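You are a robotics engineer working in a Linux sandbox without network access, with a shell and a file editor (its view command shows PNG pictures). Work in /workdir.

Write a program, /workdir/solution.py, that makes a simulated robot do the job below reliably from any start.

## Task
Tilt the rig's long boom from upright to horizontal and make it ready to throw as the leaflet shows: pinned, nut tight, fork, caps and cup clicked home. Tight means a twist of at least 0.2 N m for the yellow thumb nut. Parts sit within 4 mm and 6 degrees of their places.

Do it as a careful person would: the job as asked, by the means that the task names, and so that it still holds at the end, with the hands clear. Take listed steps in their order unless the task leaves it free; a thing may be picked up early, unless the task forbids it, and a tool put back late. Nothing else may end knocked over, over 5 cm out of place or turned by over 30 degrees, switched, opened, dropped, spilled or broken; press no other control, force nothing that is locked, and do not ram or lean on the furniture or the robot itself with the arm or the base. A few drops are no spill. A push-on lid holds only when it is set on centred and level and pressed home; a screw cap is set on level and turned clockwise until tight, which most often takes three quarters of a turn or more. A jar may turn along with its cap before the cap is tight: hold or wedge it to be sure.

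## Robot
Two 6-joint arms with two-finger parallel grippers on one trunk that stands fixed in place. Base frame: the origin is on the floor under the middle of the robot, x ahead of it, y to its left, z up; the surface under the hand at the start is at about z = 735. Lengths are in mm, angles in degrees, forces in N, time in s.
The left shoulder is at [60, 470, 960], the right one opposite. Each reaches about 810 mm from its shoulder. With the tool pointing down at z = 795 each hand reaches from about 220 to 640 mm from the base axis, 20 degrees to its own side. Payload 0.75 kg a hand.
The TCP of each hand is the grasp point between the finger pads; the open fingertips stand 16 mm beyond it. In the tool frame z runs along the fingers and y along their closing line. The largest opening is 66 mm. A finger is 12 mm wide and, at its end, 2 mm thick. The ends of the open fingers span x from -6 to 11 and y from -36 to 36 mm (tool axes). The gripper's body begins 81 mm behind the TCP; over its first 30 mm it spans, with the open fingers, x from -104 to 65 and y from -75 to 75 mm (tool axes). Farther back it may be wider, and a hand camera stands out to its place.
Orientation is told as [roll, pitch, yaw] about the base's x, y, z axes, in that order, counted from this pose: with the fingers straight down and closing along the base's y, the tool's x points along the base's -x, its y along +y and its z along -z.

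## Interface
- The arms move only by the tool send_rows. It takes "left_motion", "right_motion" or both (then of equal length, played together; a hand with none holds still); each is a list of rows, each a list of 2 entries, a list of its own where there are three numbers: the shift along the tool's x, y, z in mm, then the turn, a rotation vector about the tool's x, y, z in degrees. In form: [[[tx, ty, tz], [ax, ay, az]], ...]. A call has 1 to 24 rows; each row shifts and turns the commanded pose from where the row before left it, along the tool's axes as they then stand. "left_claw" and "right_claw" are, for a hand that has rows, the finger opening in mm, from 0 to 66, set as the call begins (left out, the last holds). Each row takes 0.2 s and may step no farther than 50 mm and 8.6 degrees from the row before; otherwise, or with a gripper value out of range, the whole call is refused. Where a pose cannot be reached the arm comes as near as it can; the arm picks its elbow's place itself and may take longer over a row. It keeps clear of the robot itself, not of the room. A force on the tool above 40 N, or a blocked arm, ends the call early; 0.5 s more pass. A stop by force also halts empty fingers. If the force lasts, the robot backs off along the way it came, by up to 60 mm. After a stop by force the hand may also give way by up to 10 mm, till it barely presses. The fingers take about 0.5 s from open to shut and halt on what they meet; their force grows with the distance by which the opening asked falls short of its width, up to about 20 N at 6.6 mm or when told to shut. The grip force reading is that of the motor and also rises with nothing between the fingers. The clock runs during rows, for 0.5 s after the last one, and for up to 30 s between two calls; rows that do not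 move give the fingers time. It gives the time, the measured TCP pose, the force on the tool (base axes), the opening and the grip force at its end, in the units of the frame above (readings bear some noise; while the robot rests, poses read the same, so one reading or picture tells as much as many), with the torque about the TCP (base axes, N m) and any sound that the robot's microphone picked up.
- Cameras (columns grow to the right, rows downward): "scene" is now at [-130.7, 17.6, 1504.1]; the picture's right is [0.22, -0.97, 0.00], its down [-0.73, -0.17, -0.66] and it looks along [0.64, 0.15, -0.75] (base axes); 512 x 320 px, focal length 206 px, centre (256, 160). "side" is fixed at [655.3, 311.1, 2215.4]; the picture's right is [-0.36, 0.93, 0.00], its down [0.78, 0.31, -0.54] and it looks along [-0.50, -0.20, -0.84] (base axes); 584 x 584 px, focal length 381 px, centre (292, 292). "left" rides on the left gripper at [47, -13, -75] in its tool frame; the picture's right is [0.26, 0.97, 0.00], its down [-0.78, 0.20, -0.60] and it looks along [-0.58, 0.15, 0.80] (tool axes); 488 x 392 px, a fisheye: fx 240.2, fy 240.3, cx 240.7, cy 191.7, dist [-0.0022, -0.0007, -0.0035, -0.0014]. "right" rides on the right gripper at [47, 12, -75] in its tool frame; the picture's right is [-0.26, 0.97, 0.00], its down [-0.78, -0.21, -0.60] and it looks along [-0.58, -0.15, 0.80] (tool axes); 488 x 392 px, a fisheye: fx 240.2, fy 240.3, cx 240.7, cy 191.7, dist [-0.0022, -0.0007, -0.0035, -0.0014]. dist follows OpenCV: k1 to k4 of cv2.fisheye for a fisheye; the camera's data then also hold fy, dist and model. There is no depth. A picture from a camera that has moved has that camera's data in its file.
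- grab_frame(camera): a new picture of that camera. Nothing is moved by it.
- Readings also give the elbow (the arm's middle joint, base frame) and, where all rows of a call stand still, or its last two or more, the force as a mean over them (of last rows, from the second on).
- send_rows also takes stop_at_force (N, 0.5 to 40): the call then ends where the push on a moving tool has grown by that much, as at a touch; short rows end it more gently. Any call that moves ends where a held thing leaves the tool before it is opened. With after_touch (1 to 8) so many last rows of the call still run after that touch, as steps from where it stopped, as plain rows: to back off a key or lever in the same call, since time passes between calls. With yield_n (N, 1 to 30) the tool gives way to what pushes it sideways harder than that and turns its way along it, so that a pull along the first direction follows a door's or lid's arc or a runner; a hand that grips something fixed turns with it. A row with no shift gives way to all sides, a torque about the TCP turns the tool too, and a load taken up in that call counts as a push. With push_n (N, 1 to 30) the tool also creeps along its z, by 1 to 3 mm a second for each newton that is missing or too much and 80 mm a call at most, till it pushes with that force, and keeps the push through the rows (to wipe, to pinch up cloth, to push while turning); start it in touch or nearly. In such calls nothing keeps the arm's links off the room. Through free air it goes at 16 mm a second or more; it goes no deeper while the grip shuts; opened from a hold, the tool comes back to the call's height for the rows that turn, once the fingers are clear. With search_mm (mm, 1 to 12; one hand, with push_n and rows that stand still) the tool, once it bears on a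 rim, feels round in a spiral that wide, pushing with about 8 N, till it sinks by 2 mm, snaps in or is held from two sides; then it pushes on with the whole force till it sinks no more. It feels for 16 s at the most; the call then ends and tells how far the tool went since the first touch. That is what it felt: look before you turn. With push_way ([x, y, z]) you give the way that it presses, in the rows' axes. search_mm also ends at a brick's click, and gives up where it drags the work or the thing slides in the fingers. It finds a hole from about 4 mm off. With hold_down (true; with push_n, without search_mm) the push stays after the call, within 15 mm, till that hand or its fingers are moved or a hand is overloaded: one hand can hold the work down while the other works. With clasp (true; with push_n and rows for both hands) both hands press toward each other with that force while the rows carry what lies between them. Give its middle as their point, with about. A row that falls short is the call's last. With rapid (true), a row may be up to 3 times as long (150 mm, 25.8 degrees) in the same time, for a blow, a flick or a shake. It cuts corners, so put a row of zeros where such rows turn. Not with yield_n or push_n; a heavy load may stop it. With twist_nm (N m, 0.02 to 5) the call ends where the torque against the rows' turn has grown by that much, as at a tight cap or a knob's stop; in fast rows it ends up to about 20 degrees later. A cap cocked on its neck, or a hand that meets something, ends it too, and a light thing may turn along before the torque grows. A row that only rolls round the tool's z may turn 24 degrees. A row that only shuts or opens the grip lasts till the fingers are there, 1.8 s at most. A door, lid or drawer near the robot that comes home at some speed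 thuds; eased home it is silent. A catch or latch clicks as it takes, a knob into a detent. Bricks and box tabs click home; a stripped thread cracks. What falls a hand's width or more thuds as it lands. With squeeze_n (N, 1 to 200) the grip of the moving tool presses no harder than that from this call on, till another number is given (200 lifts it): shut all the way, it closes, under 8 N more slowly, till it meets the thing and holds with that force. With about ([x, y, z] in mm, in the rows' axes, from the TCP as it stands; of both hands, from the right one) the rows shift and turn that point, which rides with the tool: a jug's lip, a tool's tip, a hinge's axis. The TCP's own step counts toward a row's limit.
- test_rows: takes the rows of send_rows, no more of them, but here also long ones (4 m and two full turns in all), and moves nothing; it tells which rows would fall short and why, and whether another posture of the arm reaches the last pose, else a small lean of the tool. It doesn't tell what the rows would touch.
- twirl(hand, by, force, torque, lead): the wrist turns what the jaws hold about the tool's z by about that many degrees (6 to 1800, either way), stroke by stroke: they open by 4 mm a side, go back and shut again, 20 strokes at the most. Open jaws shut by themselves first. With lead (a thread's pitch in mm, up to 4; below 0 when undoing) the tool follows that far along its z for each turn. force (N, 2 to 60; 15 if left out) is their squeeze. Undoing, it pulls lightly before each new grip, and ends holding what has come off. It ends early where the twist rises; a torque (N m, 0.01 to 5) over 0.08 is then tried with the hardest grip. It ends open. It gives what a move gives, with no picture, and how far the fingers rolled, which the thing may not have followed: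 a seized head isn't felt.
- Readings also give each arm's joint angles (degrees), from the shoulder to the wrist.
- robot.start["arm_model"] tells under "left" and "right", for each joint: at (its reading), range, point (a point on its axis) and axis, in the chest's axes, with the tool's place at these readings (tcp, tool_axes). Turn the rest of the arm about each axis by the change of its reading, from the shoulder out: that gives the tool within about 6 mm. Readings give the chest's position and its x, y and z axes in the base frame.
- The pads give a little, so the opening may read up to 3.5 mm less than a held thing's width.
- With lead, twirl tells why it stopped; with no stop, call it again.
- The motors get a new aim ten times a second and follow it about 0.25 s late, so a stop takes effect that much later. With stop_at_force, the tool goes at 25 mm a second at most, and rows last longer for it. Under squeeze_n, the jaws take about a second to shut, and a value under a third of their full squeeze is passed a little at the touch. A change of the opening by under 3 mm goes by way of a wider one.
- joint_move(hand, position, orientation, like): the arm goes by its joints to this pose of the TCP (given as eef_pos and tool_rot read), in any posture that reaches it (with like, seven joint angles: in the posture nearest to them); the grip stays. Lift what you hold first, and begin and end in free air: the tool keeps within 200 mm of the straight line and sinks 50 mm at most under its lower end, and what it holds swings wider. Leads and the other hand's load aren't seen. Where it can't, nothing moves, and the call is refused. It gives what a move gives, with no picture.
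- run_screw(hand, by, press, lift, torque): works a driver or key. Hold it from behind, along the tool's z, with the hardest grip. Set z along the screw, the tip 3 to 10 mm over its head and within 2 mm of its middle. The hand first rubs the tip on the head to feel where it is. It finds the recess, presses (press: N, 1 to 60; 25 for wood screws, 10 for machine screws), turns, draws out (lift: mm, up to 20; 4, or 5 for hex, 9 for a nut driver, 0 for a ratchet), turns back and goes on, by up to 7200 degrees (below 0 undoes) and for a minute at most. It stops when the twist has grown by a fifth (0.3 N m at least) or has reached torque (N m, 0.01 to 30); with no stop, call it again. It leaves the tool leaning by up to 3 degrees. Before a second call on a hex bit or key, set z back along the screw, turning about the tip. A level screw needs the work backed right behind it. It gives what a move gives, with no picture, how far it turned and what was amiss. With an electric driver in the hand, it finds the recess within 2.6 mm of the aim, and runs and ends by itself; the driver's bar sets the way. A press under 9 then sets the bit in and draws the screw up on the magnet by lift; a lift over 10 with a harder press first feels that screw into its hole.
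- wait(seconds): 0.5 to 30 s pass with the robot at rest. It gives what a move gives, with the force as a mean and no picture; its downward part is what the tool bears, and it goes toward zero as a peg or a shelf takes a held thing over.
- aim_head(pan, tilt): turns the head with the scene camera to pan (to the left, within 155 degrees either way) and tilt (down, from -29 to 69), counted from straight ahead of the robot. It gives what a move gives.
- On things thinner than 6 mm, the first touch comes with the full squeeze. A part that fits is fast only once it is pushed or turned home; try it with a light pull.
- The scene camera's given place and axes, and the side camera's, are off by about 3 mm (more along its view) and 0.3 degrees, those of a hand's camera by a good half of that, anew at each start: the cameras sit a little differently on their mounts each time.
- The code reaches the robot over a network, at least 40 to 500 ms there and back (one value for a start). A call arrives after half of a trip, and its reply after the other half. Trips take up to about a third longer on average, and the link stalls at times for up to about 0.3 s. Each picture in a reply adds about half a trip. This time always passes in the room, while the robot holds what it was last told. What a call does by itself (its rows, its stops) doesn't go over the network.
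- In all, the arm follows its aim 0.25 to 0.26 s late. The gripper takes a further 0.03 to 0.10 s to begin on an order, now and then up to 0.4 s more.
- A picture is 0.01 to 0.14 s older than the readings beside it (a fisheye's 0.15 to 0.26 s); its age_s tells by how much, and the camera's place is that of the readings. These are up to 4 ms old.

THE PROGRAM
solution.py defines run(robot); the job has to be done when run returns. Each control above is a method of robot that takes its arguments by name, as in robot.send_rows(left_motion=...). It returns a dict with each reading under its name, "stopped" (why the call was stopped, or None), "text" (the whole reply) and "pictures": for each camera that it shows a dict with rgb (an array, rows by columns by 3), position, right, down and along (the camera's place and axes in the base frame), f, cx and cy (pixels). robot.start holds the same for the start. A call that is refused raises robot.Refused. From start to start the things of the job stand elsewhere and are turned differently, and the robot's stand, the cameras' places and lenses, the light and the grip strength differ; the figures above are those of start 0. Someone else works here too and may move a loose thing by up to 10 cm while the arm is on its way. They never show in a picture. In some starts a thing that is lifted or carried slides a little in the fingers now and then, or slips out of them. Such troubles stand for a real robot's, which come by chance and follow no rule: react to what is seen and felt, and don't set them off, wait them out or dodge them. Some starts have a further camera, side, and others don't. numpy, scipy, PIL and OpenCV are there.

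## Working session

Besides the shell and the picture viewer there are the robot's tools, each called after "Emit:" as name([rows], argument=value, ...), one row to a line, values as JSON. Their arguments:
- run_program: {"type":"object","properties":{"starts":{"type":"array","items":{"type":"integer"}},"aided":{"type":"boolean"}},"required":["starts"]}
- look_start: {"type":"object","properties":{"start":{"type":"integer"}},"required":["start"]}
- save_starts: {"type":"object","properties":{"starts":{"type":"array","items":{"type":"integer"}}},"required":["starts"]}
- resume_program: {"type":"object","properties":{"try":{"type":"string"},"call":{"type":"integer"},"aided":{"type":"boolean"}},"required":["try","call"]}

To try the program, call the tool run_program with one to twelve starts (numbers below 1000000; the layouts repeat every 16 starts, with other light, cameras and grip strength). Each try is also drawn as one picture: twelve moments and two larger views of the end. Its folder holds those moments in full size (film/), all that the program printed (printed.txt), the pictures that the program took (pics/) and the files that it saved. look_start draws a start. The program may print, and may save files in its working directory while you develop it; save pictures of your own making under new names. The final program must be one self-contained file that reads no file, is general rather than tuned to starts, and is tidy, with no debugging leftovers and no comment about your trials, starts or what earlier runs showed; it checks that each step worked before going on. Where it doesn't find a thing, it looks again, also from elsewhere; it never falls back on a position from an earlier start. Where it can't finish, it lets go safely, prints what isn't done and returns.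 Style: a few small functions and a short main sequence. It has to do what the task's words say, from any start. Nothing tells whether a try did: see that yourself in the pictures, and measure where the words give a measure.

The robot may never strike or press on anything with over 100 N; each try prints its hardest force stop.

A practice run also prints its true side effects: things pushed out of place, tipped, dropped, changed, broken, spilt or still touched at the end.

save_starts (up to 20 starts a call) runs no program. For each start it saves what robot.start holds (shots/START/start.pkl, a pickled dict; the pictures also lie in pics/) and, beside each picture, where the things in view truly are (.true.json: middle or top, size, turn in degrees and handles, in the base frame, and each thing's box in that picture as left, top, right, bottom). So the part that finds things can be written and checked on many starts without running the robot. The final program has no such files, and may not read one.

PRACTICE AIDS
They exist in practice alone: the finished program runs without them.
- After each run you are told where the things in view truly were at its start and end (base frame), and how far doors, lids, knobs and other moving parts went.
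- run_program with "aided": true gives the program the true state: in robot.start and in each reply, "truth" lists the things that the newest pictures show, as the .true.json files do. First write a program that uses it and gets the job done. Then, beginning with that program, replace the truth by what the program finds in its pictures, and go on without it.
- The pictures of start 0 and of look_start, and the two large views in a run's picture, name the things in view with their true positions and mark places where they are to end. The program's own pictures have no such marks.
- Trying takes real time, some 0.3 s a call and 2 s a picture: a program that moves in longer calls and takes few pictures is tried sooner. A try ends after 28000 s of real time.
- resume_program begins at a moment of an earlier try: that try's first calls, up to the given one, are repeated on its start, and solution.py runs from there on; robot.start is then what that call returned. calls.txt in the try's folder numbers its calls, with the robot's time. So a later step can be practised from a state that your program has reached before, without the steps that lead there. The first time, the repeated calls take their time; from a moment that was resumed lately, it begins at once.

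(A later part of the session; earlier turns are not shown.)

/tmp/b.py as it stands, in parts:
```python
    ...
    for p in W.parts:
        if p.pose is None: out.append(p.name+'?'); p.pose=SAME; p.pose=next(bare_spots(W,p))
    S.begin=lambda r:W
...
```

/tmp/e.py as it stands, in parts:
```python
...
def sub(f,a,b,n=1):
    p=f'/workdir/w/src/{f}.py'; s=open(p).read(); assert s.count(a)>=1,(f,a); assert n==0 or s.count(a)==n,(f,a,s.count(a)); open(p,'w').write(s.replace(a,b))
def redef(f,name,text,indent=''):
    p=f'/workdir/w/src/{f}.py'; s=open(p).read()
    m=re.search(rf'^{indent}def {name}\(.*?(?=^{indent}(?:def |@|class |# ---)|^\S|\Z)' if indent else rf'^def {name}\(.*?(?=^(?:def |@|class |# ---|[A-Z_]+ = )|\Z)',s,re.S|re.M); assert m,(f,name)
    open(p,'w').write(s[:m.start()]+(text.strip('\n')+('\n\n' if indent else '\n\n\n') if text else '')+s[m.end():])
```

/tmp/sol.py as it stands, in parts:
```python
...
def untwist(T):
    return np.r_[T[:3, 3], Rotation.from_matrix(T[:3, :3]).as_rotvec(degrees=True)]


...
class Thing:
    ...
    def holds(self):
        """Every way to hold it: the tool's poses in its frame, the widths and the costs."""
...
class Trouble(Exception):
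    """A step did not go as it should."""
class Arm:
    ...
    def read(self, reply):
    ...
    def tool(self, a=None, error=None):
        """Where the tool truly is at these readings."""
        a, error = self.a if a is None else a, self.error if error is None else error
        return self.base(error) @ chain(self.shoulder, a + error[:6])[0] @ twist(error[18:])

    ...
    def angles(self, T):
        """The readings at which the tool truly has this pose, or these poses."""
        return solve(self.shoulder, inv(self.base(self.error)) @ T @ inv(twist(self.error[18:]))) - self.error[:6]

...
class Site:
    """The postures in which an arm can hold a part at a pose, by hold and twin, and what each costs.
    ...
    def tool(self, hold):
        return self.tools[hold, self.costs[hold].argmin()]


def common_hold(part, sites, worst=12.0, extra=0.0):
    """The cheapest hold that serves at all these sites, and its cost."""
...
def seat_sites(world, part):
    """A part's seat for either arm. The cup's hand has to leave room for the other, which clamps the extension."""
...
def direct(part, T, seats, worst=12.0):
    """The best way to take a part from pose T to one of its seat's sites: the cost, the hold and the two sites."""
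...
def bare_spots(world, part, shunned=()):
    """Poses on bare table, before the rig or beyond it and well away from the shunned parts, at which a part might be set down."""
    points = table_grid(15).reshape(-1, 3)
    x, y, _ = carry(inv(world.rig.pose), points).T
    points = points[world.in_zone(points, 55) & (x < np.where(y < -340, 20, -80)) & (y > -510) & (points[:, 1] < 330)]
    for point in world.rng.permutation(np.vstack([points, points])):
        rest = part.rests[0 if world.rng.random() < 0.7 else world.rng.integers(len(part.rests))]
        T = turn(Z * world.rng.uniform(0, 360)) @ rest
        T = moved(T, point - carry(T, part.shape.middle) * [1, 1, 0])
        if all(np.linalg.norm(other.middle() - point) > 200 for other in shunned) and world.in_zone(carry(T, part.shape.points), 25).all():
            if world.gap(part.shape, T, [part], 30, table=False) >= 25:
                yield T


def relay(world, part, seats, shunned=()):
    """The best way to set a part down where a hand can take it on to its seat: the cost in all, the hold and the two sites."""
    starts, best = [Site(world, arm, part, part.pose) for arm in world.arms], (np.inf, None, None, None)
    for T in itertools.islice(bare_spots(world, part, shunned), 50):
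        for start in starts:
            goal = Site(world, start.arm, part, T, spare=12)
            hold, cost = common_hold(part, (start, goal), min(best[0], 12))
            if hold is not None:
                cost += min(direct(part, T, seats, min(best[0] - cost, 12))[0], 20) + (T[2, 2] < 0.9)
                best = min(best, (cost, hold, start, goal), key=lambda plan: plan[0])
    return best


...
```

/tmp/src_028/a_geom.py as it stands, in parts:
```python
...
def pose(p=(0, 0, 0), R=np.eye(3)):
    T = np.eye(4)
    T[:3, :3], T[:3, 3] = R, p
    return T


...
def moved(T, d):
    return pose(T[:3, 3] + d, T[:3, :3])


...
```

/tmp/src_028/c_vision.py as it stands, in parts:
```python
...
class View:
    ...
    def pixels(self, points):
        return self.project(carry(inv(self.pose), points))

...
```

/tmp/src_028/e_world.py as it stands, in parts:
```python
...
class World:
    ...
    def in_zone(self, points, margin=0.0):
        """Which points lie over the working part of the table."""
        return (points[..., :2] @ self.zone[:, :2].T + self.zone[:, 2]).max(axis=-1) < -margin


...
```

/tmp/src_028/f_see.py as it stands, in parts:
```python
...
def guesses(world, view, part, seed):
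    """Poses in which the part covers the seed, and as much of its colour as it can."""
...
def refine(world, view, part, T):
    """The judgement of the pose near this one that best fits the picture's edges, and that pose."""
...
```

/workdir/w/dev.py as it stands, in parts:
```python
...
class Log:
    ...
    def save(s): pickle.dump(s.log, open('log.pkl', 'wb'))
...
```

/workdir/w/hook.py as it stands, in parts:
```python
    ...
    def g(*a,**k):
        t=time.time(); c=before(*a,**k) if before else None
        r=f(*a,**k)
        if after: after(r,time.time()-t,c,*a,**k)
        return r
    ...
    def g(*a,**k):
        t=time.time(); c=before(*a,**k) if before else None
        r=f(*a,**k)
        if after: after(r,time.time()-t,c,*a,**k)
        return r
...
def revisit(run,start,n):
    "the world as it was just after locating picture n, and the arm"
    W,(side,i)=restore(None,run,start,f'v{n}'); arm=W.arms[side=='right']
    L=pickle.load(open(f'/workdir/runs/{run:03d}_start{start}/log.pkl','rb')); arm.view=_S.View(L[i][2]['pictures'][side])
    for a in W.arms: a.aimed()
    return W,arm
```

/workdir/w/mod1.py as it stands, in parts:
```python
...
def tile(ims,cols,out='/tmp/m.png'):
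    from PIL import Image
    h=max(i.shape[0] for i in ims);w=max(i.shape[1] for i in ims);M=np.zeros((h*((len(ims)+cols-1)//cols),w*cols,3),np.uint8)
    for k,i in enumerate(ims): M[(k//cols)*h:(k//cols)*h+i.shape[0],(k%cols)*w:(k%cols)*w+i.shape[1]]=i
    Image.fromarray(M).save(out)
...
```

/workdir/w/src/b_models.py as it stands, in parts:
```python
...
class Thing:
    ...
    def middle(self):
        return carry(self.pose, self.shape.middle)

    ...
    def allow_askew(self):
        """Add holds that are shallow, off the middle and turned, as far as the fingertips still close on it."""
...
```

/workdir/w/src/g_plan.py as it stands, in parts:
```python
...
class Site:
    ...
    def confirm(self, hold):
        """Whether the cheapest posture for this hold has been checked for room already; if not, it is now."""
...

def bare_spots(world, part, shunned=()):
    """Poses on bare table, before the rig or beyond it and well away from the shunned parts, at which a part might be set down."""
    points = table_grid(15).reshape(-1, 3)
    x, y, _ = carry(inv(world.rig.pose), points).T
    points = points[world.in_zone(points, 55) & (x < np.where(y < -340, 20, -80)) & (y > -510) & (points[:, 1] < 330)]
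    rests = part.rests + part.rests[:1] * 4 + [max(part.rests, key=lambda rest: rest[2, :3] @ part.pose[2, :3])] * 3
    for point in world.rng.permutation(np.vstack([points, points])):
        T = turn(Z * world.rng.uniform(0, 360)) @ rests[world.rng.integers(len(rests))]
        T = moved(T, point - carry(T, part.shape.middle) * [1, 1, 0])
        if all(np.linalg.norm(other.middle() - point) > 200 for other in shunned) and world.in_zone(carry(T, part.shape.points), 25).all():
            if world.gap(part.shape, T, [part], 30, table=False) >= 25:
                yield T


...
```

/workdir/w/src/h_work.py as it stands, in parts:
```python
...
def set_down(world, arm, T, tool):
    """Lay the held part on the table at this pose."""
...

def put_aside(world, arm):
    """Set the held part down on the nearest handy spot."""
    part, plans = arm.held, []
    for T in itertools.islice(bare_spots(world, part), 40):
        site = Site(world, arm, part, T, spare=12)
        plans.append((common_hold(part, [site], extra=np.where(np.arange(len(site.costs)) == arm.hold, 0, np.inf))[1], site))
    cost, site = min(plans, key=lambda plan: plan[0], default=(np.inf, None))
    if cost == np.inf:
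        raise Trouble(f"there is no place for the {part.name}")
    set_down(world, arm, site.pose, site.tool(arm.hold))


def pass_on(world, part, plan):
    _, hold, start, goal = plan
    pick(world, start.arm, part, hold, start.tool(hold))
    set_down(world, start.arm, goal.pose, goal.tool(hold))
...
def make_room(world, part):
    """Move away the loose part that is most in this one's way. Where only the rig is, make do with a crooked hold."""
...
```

```bash
cd /workdir/w; cat > /tmp/x.py <<'E'
exec(open('/tmp/e.py').read())
sub('g_plan','''    starts, best = [Site(world, arm, part, part.pose) for arm in world.arms], (np.inf, None, None, None)
    for T in itertools.islice(bare_spots(world, part, shunned), 50):
        for start in starts:
''','''    starts, best = [Site(world, arm, part, part.pose) for arm in world.arms], (np.inf, None, None, None)
    starts = [start for start in starts if common_hold(part, [start])[1] < np.inf]
    for tried, T in enumerate(bare_spots(world, part, shunned) if starts else ()):
        if tried >= (50 if best[0] < 20 else 300):
            break
        for start in starts:
''')
sub('g_plan','np.vstack([points, points])','np.tile(points, (5, 1))')
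redef('h_work','put_aside','''
def put_aside(world, arm):
    """Set the held part down on a handy spot."""
    part, plans = arm.held, []
    for T in itertools.islice(bare_spots(world, part), 300):
        site = Site(world, arm, part, T, spare=12)
        cost = common_hold(part, [site], extra=np.where(np.arange(len(site.costs)) == arm.hold, 0, np.inf))[1]
        plans += [(cost, site)] * (cost < np.inf)
        if len(plans) == 8:
            break
    if not plans:
        raise Trouble(f"there is no place for the {part.name}")
    site = min(plans, key=lambda plan: plan[0])[1]
    set_down(world, arm, site.pose, site.tool(arm.hold))
''')
sub('h_work',"plans += [(cost, site)] * (cost < np.inf)\n","if cost < np.inf:\n            plans.append((cost, site))\n")
E
python - < /tmp/x.py; cat > /tmp/x.py <<'E'
from hook import *
import h_work as S
np.set_printoptions(precision=1,suppress=True,linewidth=170)
W,arm=revisit(28,19,17); f=W.parts[0]
t=time.time(); S.make_room(W,f); print(len(f.holds[0]),time.time()-t)
seats=S.seat_sites(W,f); print(S.direct(f,f.pose,seats)[0])
for _ in range(3):
  p=S.relay(W,f,seats); print(p[0],p[1],time.time()-t)
  if p[1] is not None: print(p[2].arm.side,S.untwist(p[2].tool(p[1])),p[2].arm.angles(p[2].tool(p[1])),S.untwist(p[3].pose))
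E
python - < /tmp/x.py; sed -i 's/s=s.replace("    arm.aimed()\\n    return firm, slid\\n"/s=s.replace("    arm.aimed()\\n    return firm, others\\n"/' pack.py; python pack.py /tmp/sol.py; python lint.py /tmp/sol.py | grep -v 'unused local'; grep -n "return firm" /tmp/sol.py
```

```text
5550 1.7132854461669922
inf
inf None 9.400120496749878
28.583510836679586 4590 16.996016263961792
left [ 516.8   75.1  758.3  108.2 -108.5   23.9] [ -31.7   58.8   57.7  -35.    55.1 -102.4] [344.3 279.2 744.   84.9 -35.3 -35.3]
inf None 25.691688776016235
2096 lines
unused globals {'run'}
{'__dict__'}
```

```bash
cd /workdir/w; cat > /tmp/x.py <<'E'
exec(open('/tmp/e.py').read())
sub('g_plan','def bare_spots(world, part, shunned=()):','def bare_spots(world, part, arms, shunned=()):')
sub('g_plan','at which a part might be set down."""','at which these arms might set a part down."""')
sub('g_plan','''    points = points[world.in_zone(points, 55) & (x''','''    near = np.any([np.linalg.norm(points - arm.shoulder, axis=1) < 710 for arm in arms], axis=0)
    points = points[near & world.in_zone(points, 55) & (x''')
sub('g_plan','bare_spots(world, part, shunned) if starts else ()','bare_spots(world, part, [start.arm for start in starts], shunned)')
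sub('h_work','bare_spots(world, part), 300','bare_spots(world, part, [arm]), 300')
E
python - < /tmp/x.py; sed -i 's/bare_spots(W,p)/bare_spots(W,p,W.arms)/' /tmp/b.py; cat > /tmp/x.py <<'E'
from hook import *
import h_work as S
np.set_printoptions(precision=1,suppress=True,linewidth=170)
W,arm=revisit(28,19,17); f=W.parts[0]
seats=S.seat_sites(W,f); print(S.relay(W,f,seats))
t=time.time(); S.make_room(W,f); print(len(f.holds[0]),time.time()-t)
seats=S.seat_sites(W,f); print(S.direct(f,f.pose,seats)[0])
for _ in range(3):
  p=S.relay(W,f,seats); print(p[0],p[1],time.time()-t)
  if p[1] is not None: print(p[2].arm.side,S.untwist(p[2].tool(p[1])),p[2].arm.angles(p[2].tool(p[1])),S.untwist(p[3].pose))
E
python - < /tmp/x.py; (L='range(8)' python - < /tmp/b.py > /tmp/b1.txt 2>&1 &  L='range(8,16)' python - < /tmp/b.py > /tmp/b2.txt 2>&1; wait); cat /tmp/b1.txt /tmp/b2.txt | cut -c1-250
```

```text
(inf, None, None, None)
5550 1.4561538696289062
inf
inf None 6.374746322631836
inf None 10.435018539428711
inf None 14.561443090438843
0 dis>r(320, -90) cap>l(320, 80) cap>l(360, 40) OK 68s
1 cup>l(300, -90) OK 50s
2 cap? cap>l(380, 20) OK 34s
3 cap>l(340, 210) OK 59s
4 pin>r(440, -270) OK 39s
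5 for>r(360, 40) cap>l(410, -80) OK 46s
6 bal>r(520, -340) for>l(360, 90) pin>r(470, -420) cap>l(320, -90) OK 55s
7 ext>r(470, -190) OK 33s
8 cap>r(340, -100) OK 44s
9 pin>r(350, 50) OK 39s
10 bal>r(540, -300) !cap was hemmed in. cap>r(410, 40) for>r(440, -90) ext>r(370, -230) OK 67s
11 for>r(410, 0) ext>r(350, 40) cup>l(420, -20) OK 57s
12 pin>r(320, -330) cap>l(400, 30) OK 38s
13 OK 53s
14 cap? dis>r(360, -60) bal>r(520, -270) for>l(350, 320) pin>r(310, 30) OK 51s
15 pin>r(320, -10) OK 25s
```

```bash
cd /workdir/w; cat > /tmp/x.py <<'E'
from hook import *
import h_work as S, itertools
np.set_printoptions(precision=1,suppress=True,linewidth=170)
W,arm=revisit(28,19,17); f=W.parts[0]; f.allow_askew(); arm=W.arms[0]
st=S.Site(W,arm,f,f.pose); 
ok=[]
for h in np.argsort(st.costs.min(1)+f.holds[2])[:400]:
    while np.isfinite(st.costs[h].min()) and not st.confirm(h): pass
    if np.isfinite(st.costs[h].min()): ok.append((h,st.costs[h].min()+f.holds[2][h]))
print(np.array(ok).T)
n=0
for T in itertools.islice(S.bare_spots(W,f,[arm]),300):
    if T[2,1]>.9:
        n+=1; g=S.Site(W,arm,f,T,spare=12)
        if n<25: print(S.untwist(T).round(),g.costs[[h for h,c in ok]].min(),S.common_hold(f,(st,g),30))
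print(n)
E
python - < /tmp/x.py
```

```text
[[4590.  1314. ]
 [   7.6   10.5]]
0
```

```bash
cd /workdir/w; cat > /tmp/x.py <<'E'
exec(open('/tmp/e.py').read())
sub('g_plan','''    for point in world.rng.permutation(np.tile(points, (5, 1))):
''','''    for gap, point in itertools.product((25, 25, 16, 10, 10, 10), world.rng.permutation(points)):
''')
sub('g_plan','30, table=False) >= 25:','30, table=False) >= gap:')
sub('g_plan','50 if best[0] < 20 else 300','50 if best[0] < 20 else 600')
E
python - < /tmp/x.py; cat > /tmp/x.py <<'E'
from hook import *
import h_work as S
np.set_printoptions(precision=1,suppress=True,linewidth=170)
W,arm=revisit(28,19,17); f=W.parts[0]
t=time.time(); S.make_room(W,f); print(len(f.holds[0]),time.time()-t)
seats=S.seat_sites(W,f); print(S.direct(f,f.pose,seats)[0])
for _ in range(3):
  p=S.relay(W,f,seats); print(p[0],p[1],time.time()-t)
  if p[1] is not None: print(p[2].arm.side,S.untwist(p[2].tool(p[1])),p[2].arm.angles(p[2].tool(p[1])),S.untwist(p[3].pose))
E
python - < /tmp/x.py; sed -n '/^def bare_spots/,$p' src/g_plan.py
```

```text
5550 1.6587965488433838
inf
13.18532165245406 4590 6.148806810379028
left [ 516.8   75.1  758.3  108.2 -108.5   23.9] [ -31.7   58.8   57.7  -35.    55.1 -102.4] [279.3 155.5 744.   11.8 121.5 121.5]
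12.963674034324065 4590 9.368353605270386
left [ 516.8   75.1  758.3  108.2 -108.5   23.9] [ -31.7   58.8   57.7  -35.    55.1 -102.4] [307.9 278.8 744.   44.9  98.   98. ]
13.834845084530736 4590 12.86273717880249
left [ 516.8   75.1  758.3  108.2 -108.5   23.9] [ -31.7   58.8   57.7  -35.    55.1 -102.4] [268.  159.1 744.   23.7 114.4 114.4]
def bare_spots(world, part, arms, shunned=()):
    """Poses on bare table, before the rig or beyond it and well away from the shunned parts, at which these arms might set a part down."""
    points = table_grid(15).reshape(-1, 3)
    x, y, _ = carry(inv(world.rig.pose), points).T
    near = np.any([np.linalg.norm(points - arm.shoulder, axis=1) < 710 for arm in arms], axis=0)
    points = points[near & world.in_zone(points, 55) & (x < np.where(y < -340, 20, -80)) & (y > -510) & (points[:, 1] < 330)]
    rests = part.rests + part.rests[:1] * 4 + [max(part.rests, key=lambda rest: rest[2, :3] @ part.pose[2, :3])] * 3
    for gap, point in itertools.product((25, 25, 16, 10, 10, 10), world.rng.permutation(points)):
        T = turn(Z * world.rng.uniform(0, 360)) @ rests[world.rng.integers(len(rests))]
        T = moved(T, point - carry(T, part.shape.middle) * [1, 1, 0])
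        if all(np.linalg.norm(other.middle() - point) > 200 for other in shunned) and world.in_zone(carry(T, part.shape.points), 25).all():
            if world.gap(part.shape, T, [part], 30, table=False) >= gap:
                yield T


def relay(world, part, seats, shunned=()):
    """The best way to set a part down where a hand can take it on to its seat: the cost in all, the hold and the two sites."""
    starts, best = [Site(world, arm, part, part.pose) for arm in world.arms], (np.inf, None, None, None)
    starts = [start for start in starts if common_hold(part, [start])[1] < np.inf]
    for tried, T in enumerate(bare_spots(world, part, [start.arm for start in starts], shunned)):
        if tried >= (50 if best[0] < 20 else 600):
            break
        for start in starts:
            goal = Site(world, start.arm, part, T, spare=12)
            hold, cost = common_hold(part, (start, goal), min(best[0], 12))
            if hold is not None:
                cost += min(direct(part, T, seats, min(best[0] - cost, 12))[0], 20) + (T[2, 2] < 0.9)
                best = min(best, (cost, hold, start, goal), key=lambda plan: plan[0])
    return best
```

Emit:
run_program(starts=[38,48,36,24])

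```text
start 38: the program ran to its end; ended at 2020 s after 933 calls; force stops 0; side effects: rig nut on the floor; picture: runs/029_start38/film.png
truly, at the start (base frame, mm): trigger pin middle [458.0, -155.0, 744.0], turned 173.0 degrees; boom extension middle [316.0, -178.0, 744.0], turned -69.0 degrees; throwing ball middle [542.0, -76.0, 769.0], turned 110.0 degrees; counterweight disc middle [326.0, -23.0, 741.0], turned -3.0 degrees; counterweight disc middle [420.0, 152.0, 741.0], turned -25.0 degrees; counterweight disc middle [358.0, 311.0, 741.0], turned 112.0 degrees; fork post middle [412.0, 6.0, 790.0], turned 45.0 degrees; locking cap middle [323.0, -290.0, 742.0], turned 66.0 degrees; locking cap middle [593.0, 296.0, 742.0], turned -178.0 degrees; ball cup middle [306.0, 62.0, 747.0], turned 153.0 degrees; yellow thumb nut middle [400.0, 225.0, 742.0], turned -59.0 degrees; rig boom middle [509.0, 49.0, 875.0], turned to 55.0 degrees (shut -8.0, open 58.0); drive motor middle [451.0, 511.0, 752.0], turned -84.0 degrees; green cargo ball middle [563.0, 478.0, 769.0], turned 90.0 degrees
truly, at the end (base frame, mm): trigger pin middle [502.0, -25.0, 846.0], turned -90.0 degrees; boom extension middle [508.0, -141.0, 854.0], turned -91.0 degrees; throwing ball middle [372.0, -118.0, 761.0], turned 145.0 degrees; counterweight disc middle [509.0, 140.0, 849.0], turned 58.0 degrees; counterweight disc middle [508.0, 141.0, 873.0], turned -148.0 degrees; counterweight disc middle [509.0, 141.0, 861.0], turned -160.0 degrees; fork post middle [509.0, -25.0, 801.0], turned 90.0 degrees; locking cap middle [509.0, -73.0, 861.0], turned -65.0 degrees; locking cap middle [509.0, -109.0, 861.0], turned -72.0 degrees; ball cup middle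 [506.0, -207.0, 868.0], turned 108.0 degrees; headlamp middle [382.0, 579.0, 750.0], turned -80.0 degrees; red lead middle [353.0, -580.0, 738.0]; drive motor middle [451.0, 511.0, 752.0], turned -84.0 degrees; receiver block middle [378.0, 645.0, 746.0], turned -86.0 degrees; red plug middle [456.0, -527.0, 742.0], turned -90.0 degrees; red plug middle [455.0, -632.0, 742.0], turned -90.0 degrees
truly, parts that move: rig boom turns from -8 (shut) to 58 (open) degrees: 55 at the start, -0.3 to 55 on the way, 1 at the end
Mishap: the cap has moved.
Mishap: the nut is not on the rig.
Mishap: the nut is not to be seen.
Mishap: the nut is not to be seen.
Mishap: the nut is not to be seen.
Mishap: the nut is not to be seen.
Mishap: the nut is not to be seen.
Not done: fit the nut, tighten the nut, fit the ball.

start 48: the program ran to its end; ended at 1498 s after 820 calls; force stops 0; side effects: none; picture: runs/029_start48/film.png
truly, at the start (base frame, mm): trigger pin middle [543.0, -321.0, 744.0], turned -45.0 degrees; boom extension middle [346.0, -175.0, 744.0], turned 34.0 degrees; throwing ball middle [413.0, -18.0, 761.0], turned -84.0 degrees; counterweight disc middle [484.0, -135.0, 741.0], turned 76.0 degrees; counterweight disc middle [477.0, 223.0, 741.0], turned 48.0 degrees; counterweight disc middle [336.0, 130.0, 741.0], turned -116.0 degrees; fork post middle [541.0, -173.0, 790.0], turned 99.0 degrees; locking cap middle [406.0, 251.0, 742.0], turned -78.0 degrees; locking cap middle [383.0, 203.0, 742.0], turned -135.0 degrees; ball cup middle [317.0, -13.0, 747.0], turned -176.0 degrees; yellow thumb nut middle [434.0, 134.0, 742.0], turned 129.0 degrees; rig boom middle [509.0, 49.0, 875.0], turned to 55.0 degrees (shut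 -8.0, open 58.0)
truly, at the end (base frame, mm): trigger pin middle [502.0, -25.0, 846.0], turned -90.0 degrees; boom extension middle [508.0, -141.0, 854.0], turned -91.0 degrees; throwing ball middle [506.0, -207.0, 896.0], turned -83.0 degrees; counterweight disc middle [509.0, 141.0, 873.0], turned -30.0 degrees; counterweight disc middle [509.0, 140.0, 861.0], turned 71.0 degrees; counterweight disc middle [509.0, 140.0, 849.0], turned -34.0 degrees; fork post middle [509.0, -25.0, 801.0], turned 90.0 degrees; ball cup middle [506.0, -208.0, 868.0], turned 124.0 degrees; yellow thumb nut middle [509.0, 141.0, 886.0], turned 20.0 degrees; red lead middle [353.0, -580.0, 738.0]; headlamp middle [382.0, 579.0, 750.0], turned -80.0 degrees; drive motor middle [451.0, 511.0, 752.0], turned -84.0 degrees; receiver block middle [378.0, 645.0, 746.0], turned -86.0 degrees; red plug middle [455.0, -528.0, 742.0], turned -90.0 degrees; red plug middle [455.0, -632.0, 742.0], turned -90.0 degrees; blue plug middle [457.0, -698.0, 742.0], turned -90.0 degrees
truly, parts that move: rig boom turns from -8 (shut) to 58 (open) degrees: 55 at the start, -0.2 to 55 on the way, 1 at the end
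Mishap: the cap has moved.
Mishap: the cap has moved.
The boom is ready to throw.

start 36: the program ran to its end; ended at 2336 s after 1244 calls; force stops 0; side effects: none; picture: runs/029_start36/film.png
truly, at the start (base frame, mm): trigger pin middle [409.0, -181.0, 744.0], turned -161.0 degrees; boom extension middle [298.0, -64.0, 744.0], turned 69.0 degrees; throwing ball middle [463.0, -412.0, 761.0], turned 90.0 degrees; counterweight disc middle [253.0, 82.0, 741.0], turned 77.0 degrees; counterweight disc middle [404.0, 321.0, 741.0], turned 114.0 degrees; counterweight disc middle [282.0, 302.0, 741.0], turned 59.0 degrees; fork post middle [535.0, -122.0, 790.0], turned -121.0 degrees; locking cap middle [266.0, 173.0, 742.0], turned -64.0 degrees; locking cap middle [402.0, -25.0, 742.0], turned -158.0 degrees; ball cup middle [339.0, 96.0, 747.0], turned 114.0 degrees; yellow thumb nut middle [366.0, 164.0, 742.0], turned -179.0 degrees; rig boom middle [459.0, 99.0, 875.0], turned to 55.0 degrees (shut -8.0, open 58.0); boom leaflet middle [710.0, -55.0, 868.0], turned -77.0 degrees; red plug middle [405.0, -478.0, 742.0], turned -90.0 degrees; red lead middle [303.0, -530.0, 738.0]
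truly, at the end (base frame, mm): trigger pin middle [452.0, 25.0, 845.0], turned -91.0 degrees; boom extension middle [459.0, -91.0, 849.0], turned -90.0 degrees; throwing ball middle [463.0, -412.0, 761.0], turned 90.0 degrees; counterweight disc middle [253.0, 82.0, 741.0], turned 77.0 degrees; counterweight disc middle [459.0, 190.0, 850.0], turned 162.0 degrees; counterweight disc middle [299.0, -3.0, 741.0], turned 84.0 degrees; fork post middle [459.0, 25.0, 801.0], turned -91.0 degrees; locking cap middle [459.0, -59.0, 858.0], turned 13.0 degrees; locking cap middle [459.0, -23.0, 858.0], turned 104.0 degrees; ball cup middle [459.0, -158.0, 863.0], turned 175.0 degrees; yellow thumb nut middle [366.0, 164.0, 742.0], turned -179.0 degrees; red lead middle [303.0, -530.0, 738.0]; drive motor middle [401.0, 562.0, 752.0], turned -84.0 degrees; headlamp middle [332.0, 629.0, 750.0], turned -80.0 degrees; red plug middle [405.0, -478.0, 742.0], turned -90.0 degrees; red plug middle [405.0, -582.0, 742.0], turned -90.0 degrees
truly, parts that move: rig boom turns from -8 (shut) to 58 (open) degrees: 55 at the start, -0.2 to 55 on the way, -0.1 at the end
Mishap: the cup is not where it was.
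Mishap: the cup is not where it was.
Mishap: the disc is not on the rig.
Mishap: the disc is not where it was.
Mishap: the disc does not go in.
Mishap: there is no room round the disc.
Mishap: the disc does not go in.
Mishap: the disc does not go in.
Not done: fit the disc, fit the disc, fit the disc, fit the nut, tighten the nut, fit the ball.

start 24: the program ran to its end; ended at 838 s after 346 calls; force stops 0; side effects: none; picture: runs/029_start24/film.png
truly, at the start (base frame, mm): trigger pin middle [458.0, -335.0, 744.0], turned 71.0 degrees; boom extension middle [273.0, -196.0, 744.0], turned -94.0 degrees; throwing ball middle [408.0, -225.0, 761.0], turned 49.0 degrees; counterweight disc middle [388.0, 149.0, 741.0], turned 31.0 degrees; counterweight disc middle [382.0, 25.0, 741.0], turned 131.0 degrees; counterweight disc middle [553.0, 329.0, 741.0], turned 122.0 degrees; fork post middle [381.0, -54.0, 790.0], turned 143.0 degrees; locking cap middle [380.0, 310.0, 742.0], turned -48.0 degrees; locking cap middle [526.0, -50.0, 742.0], turned 100.0 degrees; ball cup middle [284.0, 72.0, 747.0], turned -129.0 degrees; yellow thumb nut middle [407.0, 360.0, 742.0], turned 38.0 degrees; rig boom middle [459.0, 99.0, 875.0], turned to 55.0 degrees (shut -8.0, open 58.0)
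truly, at the end (base frame, mm): trigger pin middle [451.0, 25.0, 845.0], turned -91.0 degrees; boom extension middle [459.0, -92.0, 848.0], turned -90.0 degrees; throwing ball middle [408.0, -225.0, 761.0], turned 49.0 degrees; counterweight disc middle [388.0, 149.0, 741.0], turned 31.0 degrees; counterweight disc middle [302.0, 197.0, 741.0], turned -123.0 degrees; counterweight disc middle [553.0, 329.0, 741.0], turned 122.0 degrees; fork post middle [459.0, 25.0, 801.0], turned 89.0 degrees; locking cap middle [380.0, 310.0, 742.0], turned -48.0 degrees; locking cap middle [526.0, -50.0, 742.0], turned 100.0 degrees; ball cup middle [284.0, 72.0, 747.0], turned -129.0 degrees; yellow thumb nut middle [407.0, 360.0, 742.0], turned 38.0 degrees; red lead middle [303.0, -530.0, 738.0]; drive motor middle [401.0, 561.0, 752.0], turned -84.0 degrees; headlamp middle [332.0, 629.0, 750.0], turned -80.0 degrees; red plug middle [405.0, -478.0, 742.0], turned -90.0 degrees; red plug middle [405.0, -582.0, 742.0], turned -90.0 degrees
truly, parts that move: rig boom turns from -8 (shut) to 58 (open) degrees: 55 at the start, -0.2 to 55 on the way, -0.1 at the end
Mishap: the cap has moved.
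Mishap: the cap has moved.
Mishap: the cap has moved.
Mishap: the cap was hemmed in.
Mishap: the cap was hemmed in.
Mishap: the cap was hemmed in.
Mishap: no free way for the left arm.
Mishap: the cap is out of reach.
Mishap: the cap is out of reach.
Mishap: the cap is out of reach.
Mishap: the cap is out of reach.
Mishap: the cap is out of reach.
Mishap: the cap is out of reach.
Not done: fit the cap, fit the cap, fit the cup, fit the disc, fit the disc, fit the disc, fit the nut, tighten the nut, fit the ball.
```

```bash
cd /workdir/w; grep -n '#####\|TROUBLE\|STOP\|^relay\|^pick\|^look' ../runs/029_start24/trace.txt | cut -c1-200 | head -60
```

```text
5:look left 1 9.1s [-39.  12. 108.  -8.  36.  10.] for* 0.22:1 pin 0.06:2 ext* 0.08:12 cap* 0.43:1 cup 0.09:1 dis* 0.45:0 dis* 0.40:1 dis* 0.58:1 nut 0.04:2 bal 0.08:2
8:look left 2 9.4s [-54.  17. 104.  25.  37. -50.] for* 0.62:1 pin* 0.09:1 ext 0.08:12 cap 0.43:1 cup 0.09:1 dis* 0.38:0 dis* 0.56:1 dis* 0.64:1 nut 0.04:2 bal* 0.23:1
12:look right 3 10.3s [ 64.  34.  77. -17.  40.   9.] for 0.62:1 pin 0.09:1 ext 0.08:12 cap* 0.49:2 cup 0.09:1 dis* 0.38:0 dis* 0.56:1 dis* 0.64:1 nut 0.04:2 bal 0.23:1
15:look right 4 10.2s [ 68.  48.  60. -43.  58.  69.] for* 0.74:1 pin 0.09:1 ext 0.08:12 cap* 0.41:2 cup 0.09:1 dis* 0.38:0 dis 0.56:1 dis 0.64:1 nut* 0.12:11 bal 0.23:1
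18:look right 5 5.4s [ 45.  24. 101.  37.  49.  -9.] for* 0.53:1 pin 0.09:1 ext* 0.55:1 cap* 0.42:2 cup* 0.47:0 dis 0.38:0 dis 0.56:1 dis* 0.64:1 nut 0.12:11 bal 0.23:1
22:look left 6 4.0s [-25.  22.  98.   5.  64.  79.] for 0.53:1 pin 0.09:1 ext 0.55:1 cap* 0.33:0 cap* 0.83:0 cup* 0.43:1 dis* 0.66:1 dis* 0.56:1 dis* 0.64:1 nut* 0.34:1 bal 0.23:1
26:look right 7 3.9s [ 17.  21. 101.   4.  70. -94.] for* 0.53:1 pin* 0.83:1 ext* 0.55:1 cap 0.33:0 cap 0.83:0 cup 0.43:1 dis 0.66:1 dis 0.56:1 dis 0.64:1 nut 0.34:1 bal* 0.45:1
27:##### bring_forward pin
29:##### bring_forward extension
31:##### bring_forward cap
34:look right 8 4.0s [ 41.  38.  83. -10.  34. -70.] for 0.53:1 pin 0.83:1 ext 0.55:1 cap* 0.70:1 cap 0.83:0 cup 0.43:1 dis 0.66:1 dis* 0.56:1 dis* 0.64:1 nut 0.34:1 bal 0.45:1
35:relay cap 1.8 5s
36:relay cap inf 0s
37:pick cap right [ -2.   0.  20.   0. 150.   0.] [ 46.  54.  67. -21.  32.  33.]
41:look right 9 2.9s [ 47.  45.  76. -21.  33.  35.] for 0.53:1 cap* 0.45:1
44:look right 10 3.5s [ 47.  51.  69. -26.  36.  45.] for 0.53:1 cap* 0.56:1
45:  TROUBLE the cap has moved
48:##### bring_forward cap
49:relay cap 6.7 3s
50:relay cap inf 0s
51:pick cap right [  12.    0.    7.   -0. -105.   -0.] [ 45.  66.  40. -10.  63.  35.]
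55:look right 11 3.5s [ 46.  58.  47. -10.  64.  35.] cap* 0.73:1
56:  TROUBLE the cap has moved
59:##### bring_forward cap
60:relay cap 2.1 13s
61:relay cap inf 1s
62:pick cap right [ -2.   0.  20.   0. 150.   0.] [ 51.  65.  46. -33.  59.  75.]
66:look right 12 4.2s [ 53.  57.  53. -33.  61.  76.] for 0.53:1 cap* 0.55:1
69:look right 13 3.5s [ 52.  62.  48. -32.  62.  78.] for 0.53:1 cap* 0.55:1
70:  TROUBLE the cap has moved
73:##### bring_forward cap
74:relay cap inf 0s
75:relay cap inf 0s
76:relay fork 0.2 2s
77:pick fork right [  3.   0.  83.   0. 165.   0.] [53. 36. 86. -2. 44.  0.]
81:look right 14 3.3s [53. 30. 87. -2. 49.  1.] for* 0.50:1 dis* 0.64:1
84:look right 15 4.3s [53. 33. 86. -1. 46. -1.] for* 0.47:1 dis* 0.64:1
100:look right  3.4s [ 56.  44.  64.  15.  72. -90.] cup 0.43:1 dis* 0.71:1
115:look right 17 3.4s [ 55.  42.  64.  14.  73. -91.] for* 0.86:86
117:  TROUBLE the cap was hemmed in
120:##### bring_forward cap
121:relay cap inf 0s
122:relay cap inf 0s
123:relay disc 1.2 9s
124:pick disc left [  4.   0.  18.   0. 180.   0.] [-55.  55.  62.   0.  64. 103.]
129:look left 18 4.3s [-55.  50.  61.   0.  70. 102.] for* 0.98:86 cup 0.43:1 dis* 0.80:1
132:look left 19 3.3s [-54.  53.  61.   1.  67. 104.] for* 0.98:86 cup 0.43:1 dis* 0.54:1
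146:look left  2.9s [-48.  24. 117.   1.  40.  11.] dis* 0.42:1
161:look left 21 3.8s [-49.  21. 116.   1.  43.  11.] dis* 0.89:98
163:  TROUBLE the cap was hemmed in
166:##### bring_forward cap
167:relay cap inf 0s
168:relay cap inf 0s
169:relay fork 0.2 3s
170:pick fork left [  3.   0.  83.   0. 165.   0.] [-63.  37.  84.   9.  46. -32.]
174:look left 22 4.4s [-64.  31.  85.   9.  51. -32.] for* 0.88:85 cup* 0.60:0
177:look left 23 4.6s [-64.  35.  83.   9.  48. -32.] for* 0.82:86 cup* 0.43:0
192:look left  4.0s [-68.  35.  80.  11.  53. -43.] cup* 1.00:0
208:look left 25 3.9s [-69.  33.  82.  11.  54. -43.] for* 0.74:104
210:  TROUBLE the cap was hemmed in
```

View /workdir/runs/029_start24/film.png

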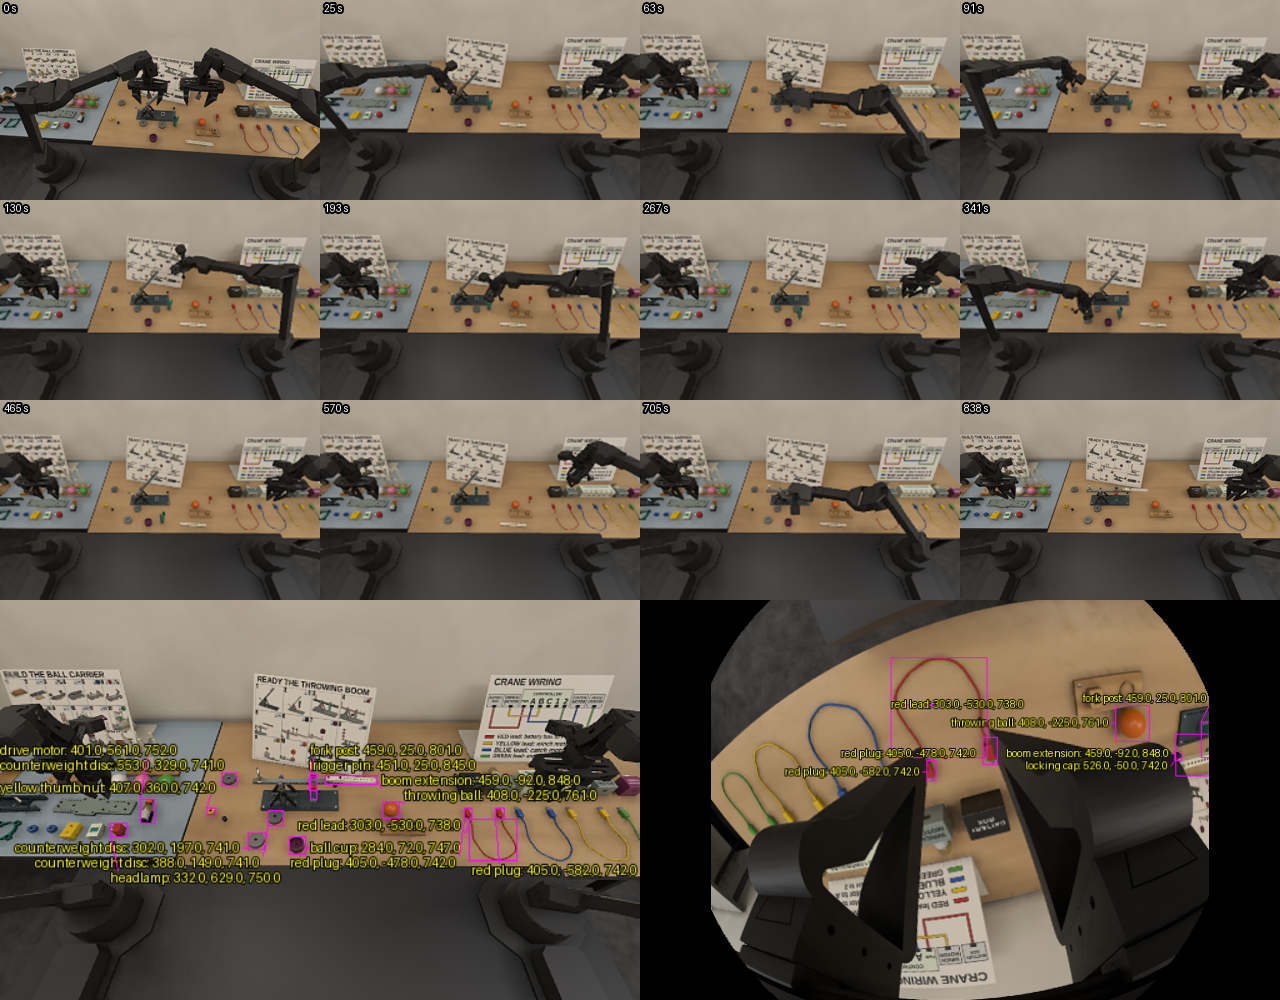

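```bash
cd /workdir/w; cat > /tmp/x.py <<'E'
from hook import *
import h_work as S, glob
from PIL import Image, ImageDraw
np.set_printoptions(precision=2,suppress=True,linewidth=170)
ims=[]
for n in (8,9,10,11,12,13):
    W,arm=revisit(29,24,n); v=arm.view
    cap=[p for p in W.parts[3:5] if p.middle()[0]>500][0]; m=cap.middle()
    out=[]
    for T in S.guesses(W,v,cap,m)+[S.moved(S.SAME,np.r_[m[:2],735])]:
        q,sh,e,T=S.refine(W,v,cap,T); out.append('%s q%.2f e%.1f'%('up' if T[2,2]>.9 else 'side',q,e))
    print(n,'before','up' if cap.pose[2,2]>.9 else 'side',out)
    u=v.pixels(m[None]); u=np.ravel(u).astype(int)
    im=(255*(np.clip(v.rgb,0,255)/255)**.5).astype(np.uint8)[max(u[1]-25,0):u[1]+25,max(u[0]-25,0):u[0]+25]
    ims.append(Image.fromarray(im[::-1,::-1]).resize((240,240),Image.BICUBIC))
M=Image.new('RGB',(240*6,240))
for k,i in enumerate(ims): M.paste(i,(240*k,0))
M.save('/tmp/m.png')
E
python - < /tmp/x.py; grep -h -B4 'TROUBLE the cap has moved' ../runs/02[5-9]*/trace.txt | grep '^look' | cut -c1-150
```

```text
8 before up ['up q0.84 e6.6', 'side q0.82 e5.3', 'side q0.78 e5.7', 'side q0.81 e5.4', 'up q0.80 e6.0']
9 before up ['up q0.67 e5.6', 'side q0.72 e5.8', 'side q0.69 e6.4', 'side q0.65 e5.9', 'up q0.66 e5.4']
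10 before up ['up q0.61 e4.9', 'side q0.74 e7.8', 'side q0.75 e8.1', 'side q0.62 e4.4', 'up q0.60 e4.8']
11 before side ['up q0.86 e8.9', 'side q0.72 e5.4', 'side q0.66 e5.2', 'side q0.68 e5.5', 'up q0.86 e8.8']
12 before up ['up q0.74 e6.7', 'side q0.74 e5.8', 'side q0.77 e7.2', 'side q0.77 e6.4', 'up q0.72 e6.4']
13 before up ['up q0.63 e5.4', 'side q0.74 e6.7', 'side q0.69 e5.8', 'side q0.74 e7.9', 'up q0.62 e5.0']
look left 43 3.5s [ -56.   28.  110.   38.   49. -118.] cap* 0.94:39 dis 0.49:1 dis* 0.66:0 nut* 0.87:1
look left 48 3.5s [ -8.  55.  66. -36.  92. -41.] cap* 1.00:39
look right 9 2.9s [ 47.  45.  76. -21.  33.  35.] for 0.53:1 cap* 0.45:1
look right 10 3.5s [ 47.  51.  69. -26.  36.  45.] for 0.53:1 cap* 0.56:1
look right 11 3.5s [ 46.  58.  47. -10.  64.  35.] cap* 0.73:1
look right 12 4.2s [ 53.  57.  53. -33.  61.  76.] for 0.53:1 cap* 0.55:1
look right 13 3.5s [ 52.  62.  48. -32.  62.  78.] for 0.53:1 cap* 0.55:1
look right 40 3.6s [25. 35. 98. 10. 76. 20.] cap* 1.00:95
look left 40 3.4s [ -56.   28.  110.   38.   49. -118.] cap* 0.69:1 dis 0.58:0 dis* 0.50:0 nut* 0.69:1
look left 41 3.2s [ -53.   31.  113.   45.   41. -118.] cap* 0.61:0 dis 0.58:0 dis* 0.40:1 nut* 0.61:1
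look left 42 3.8s [-18.  51.  74. -36.  88. -38.] cap* 0.65:0 dis* 0.58:0 dis* 0.38:1 nut* 0.68:1
```

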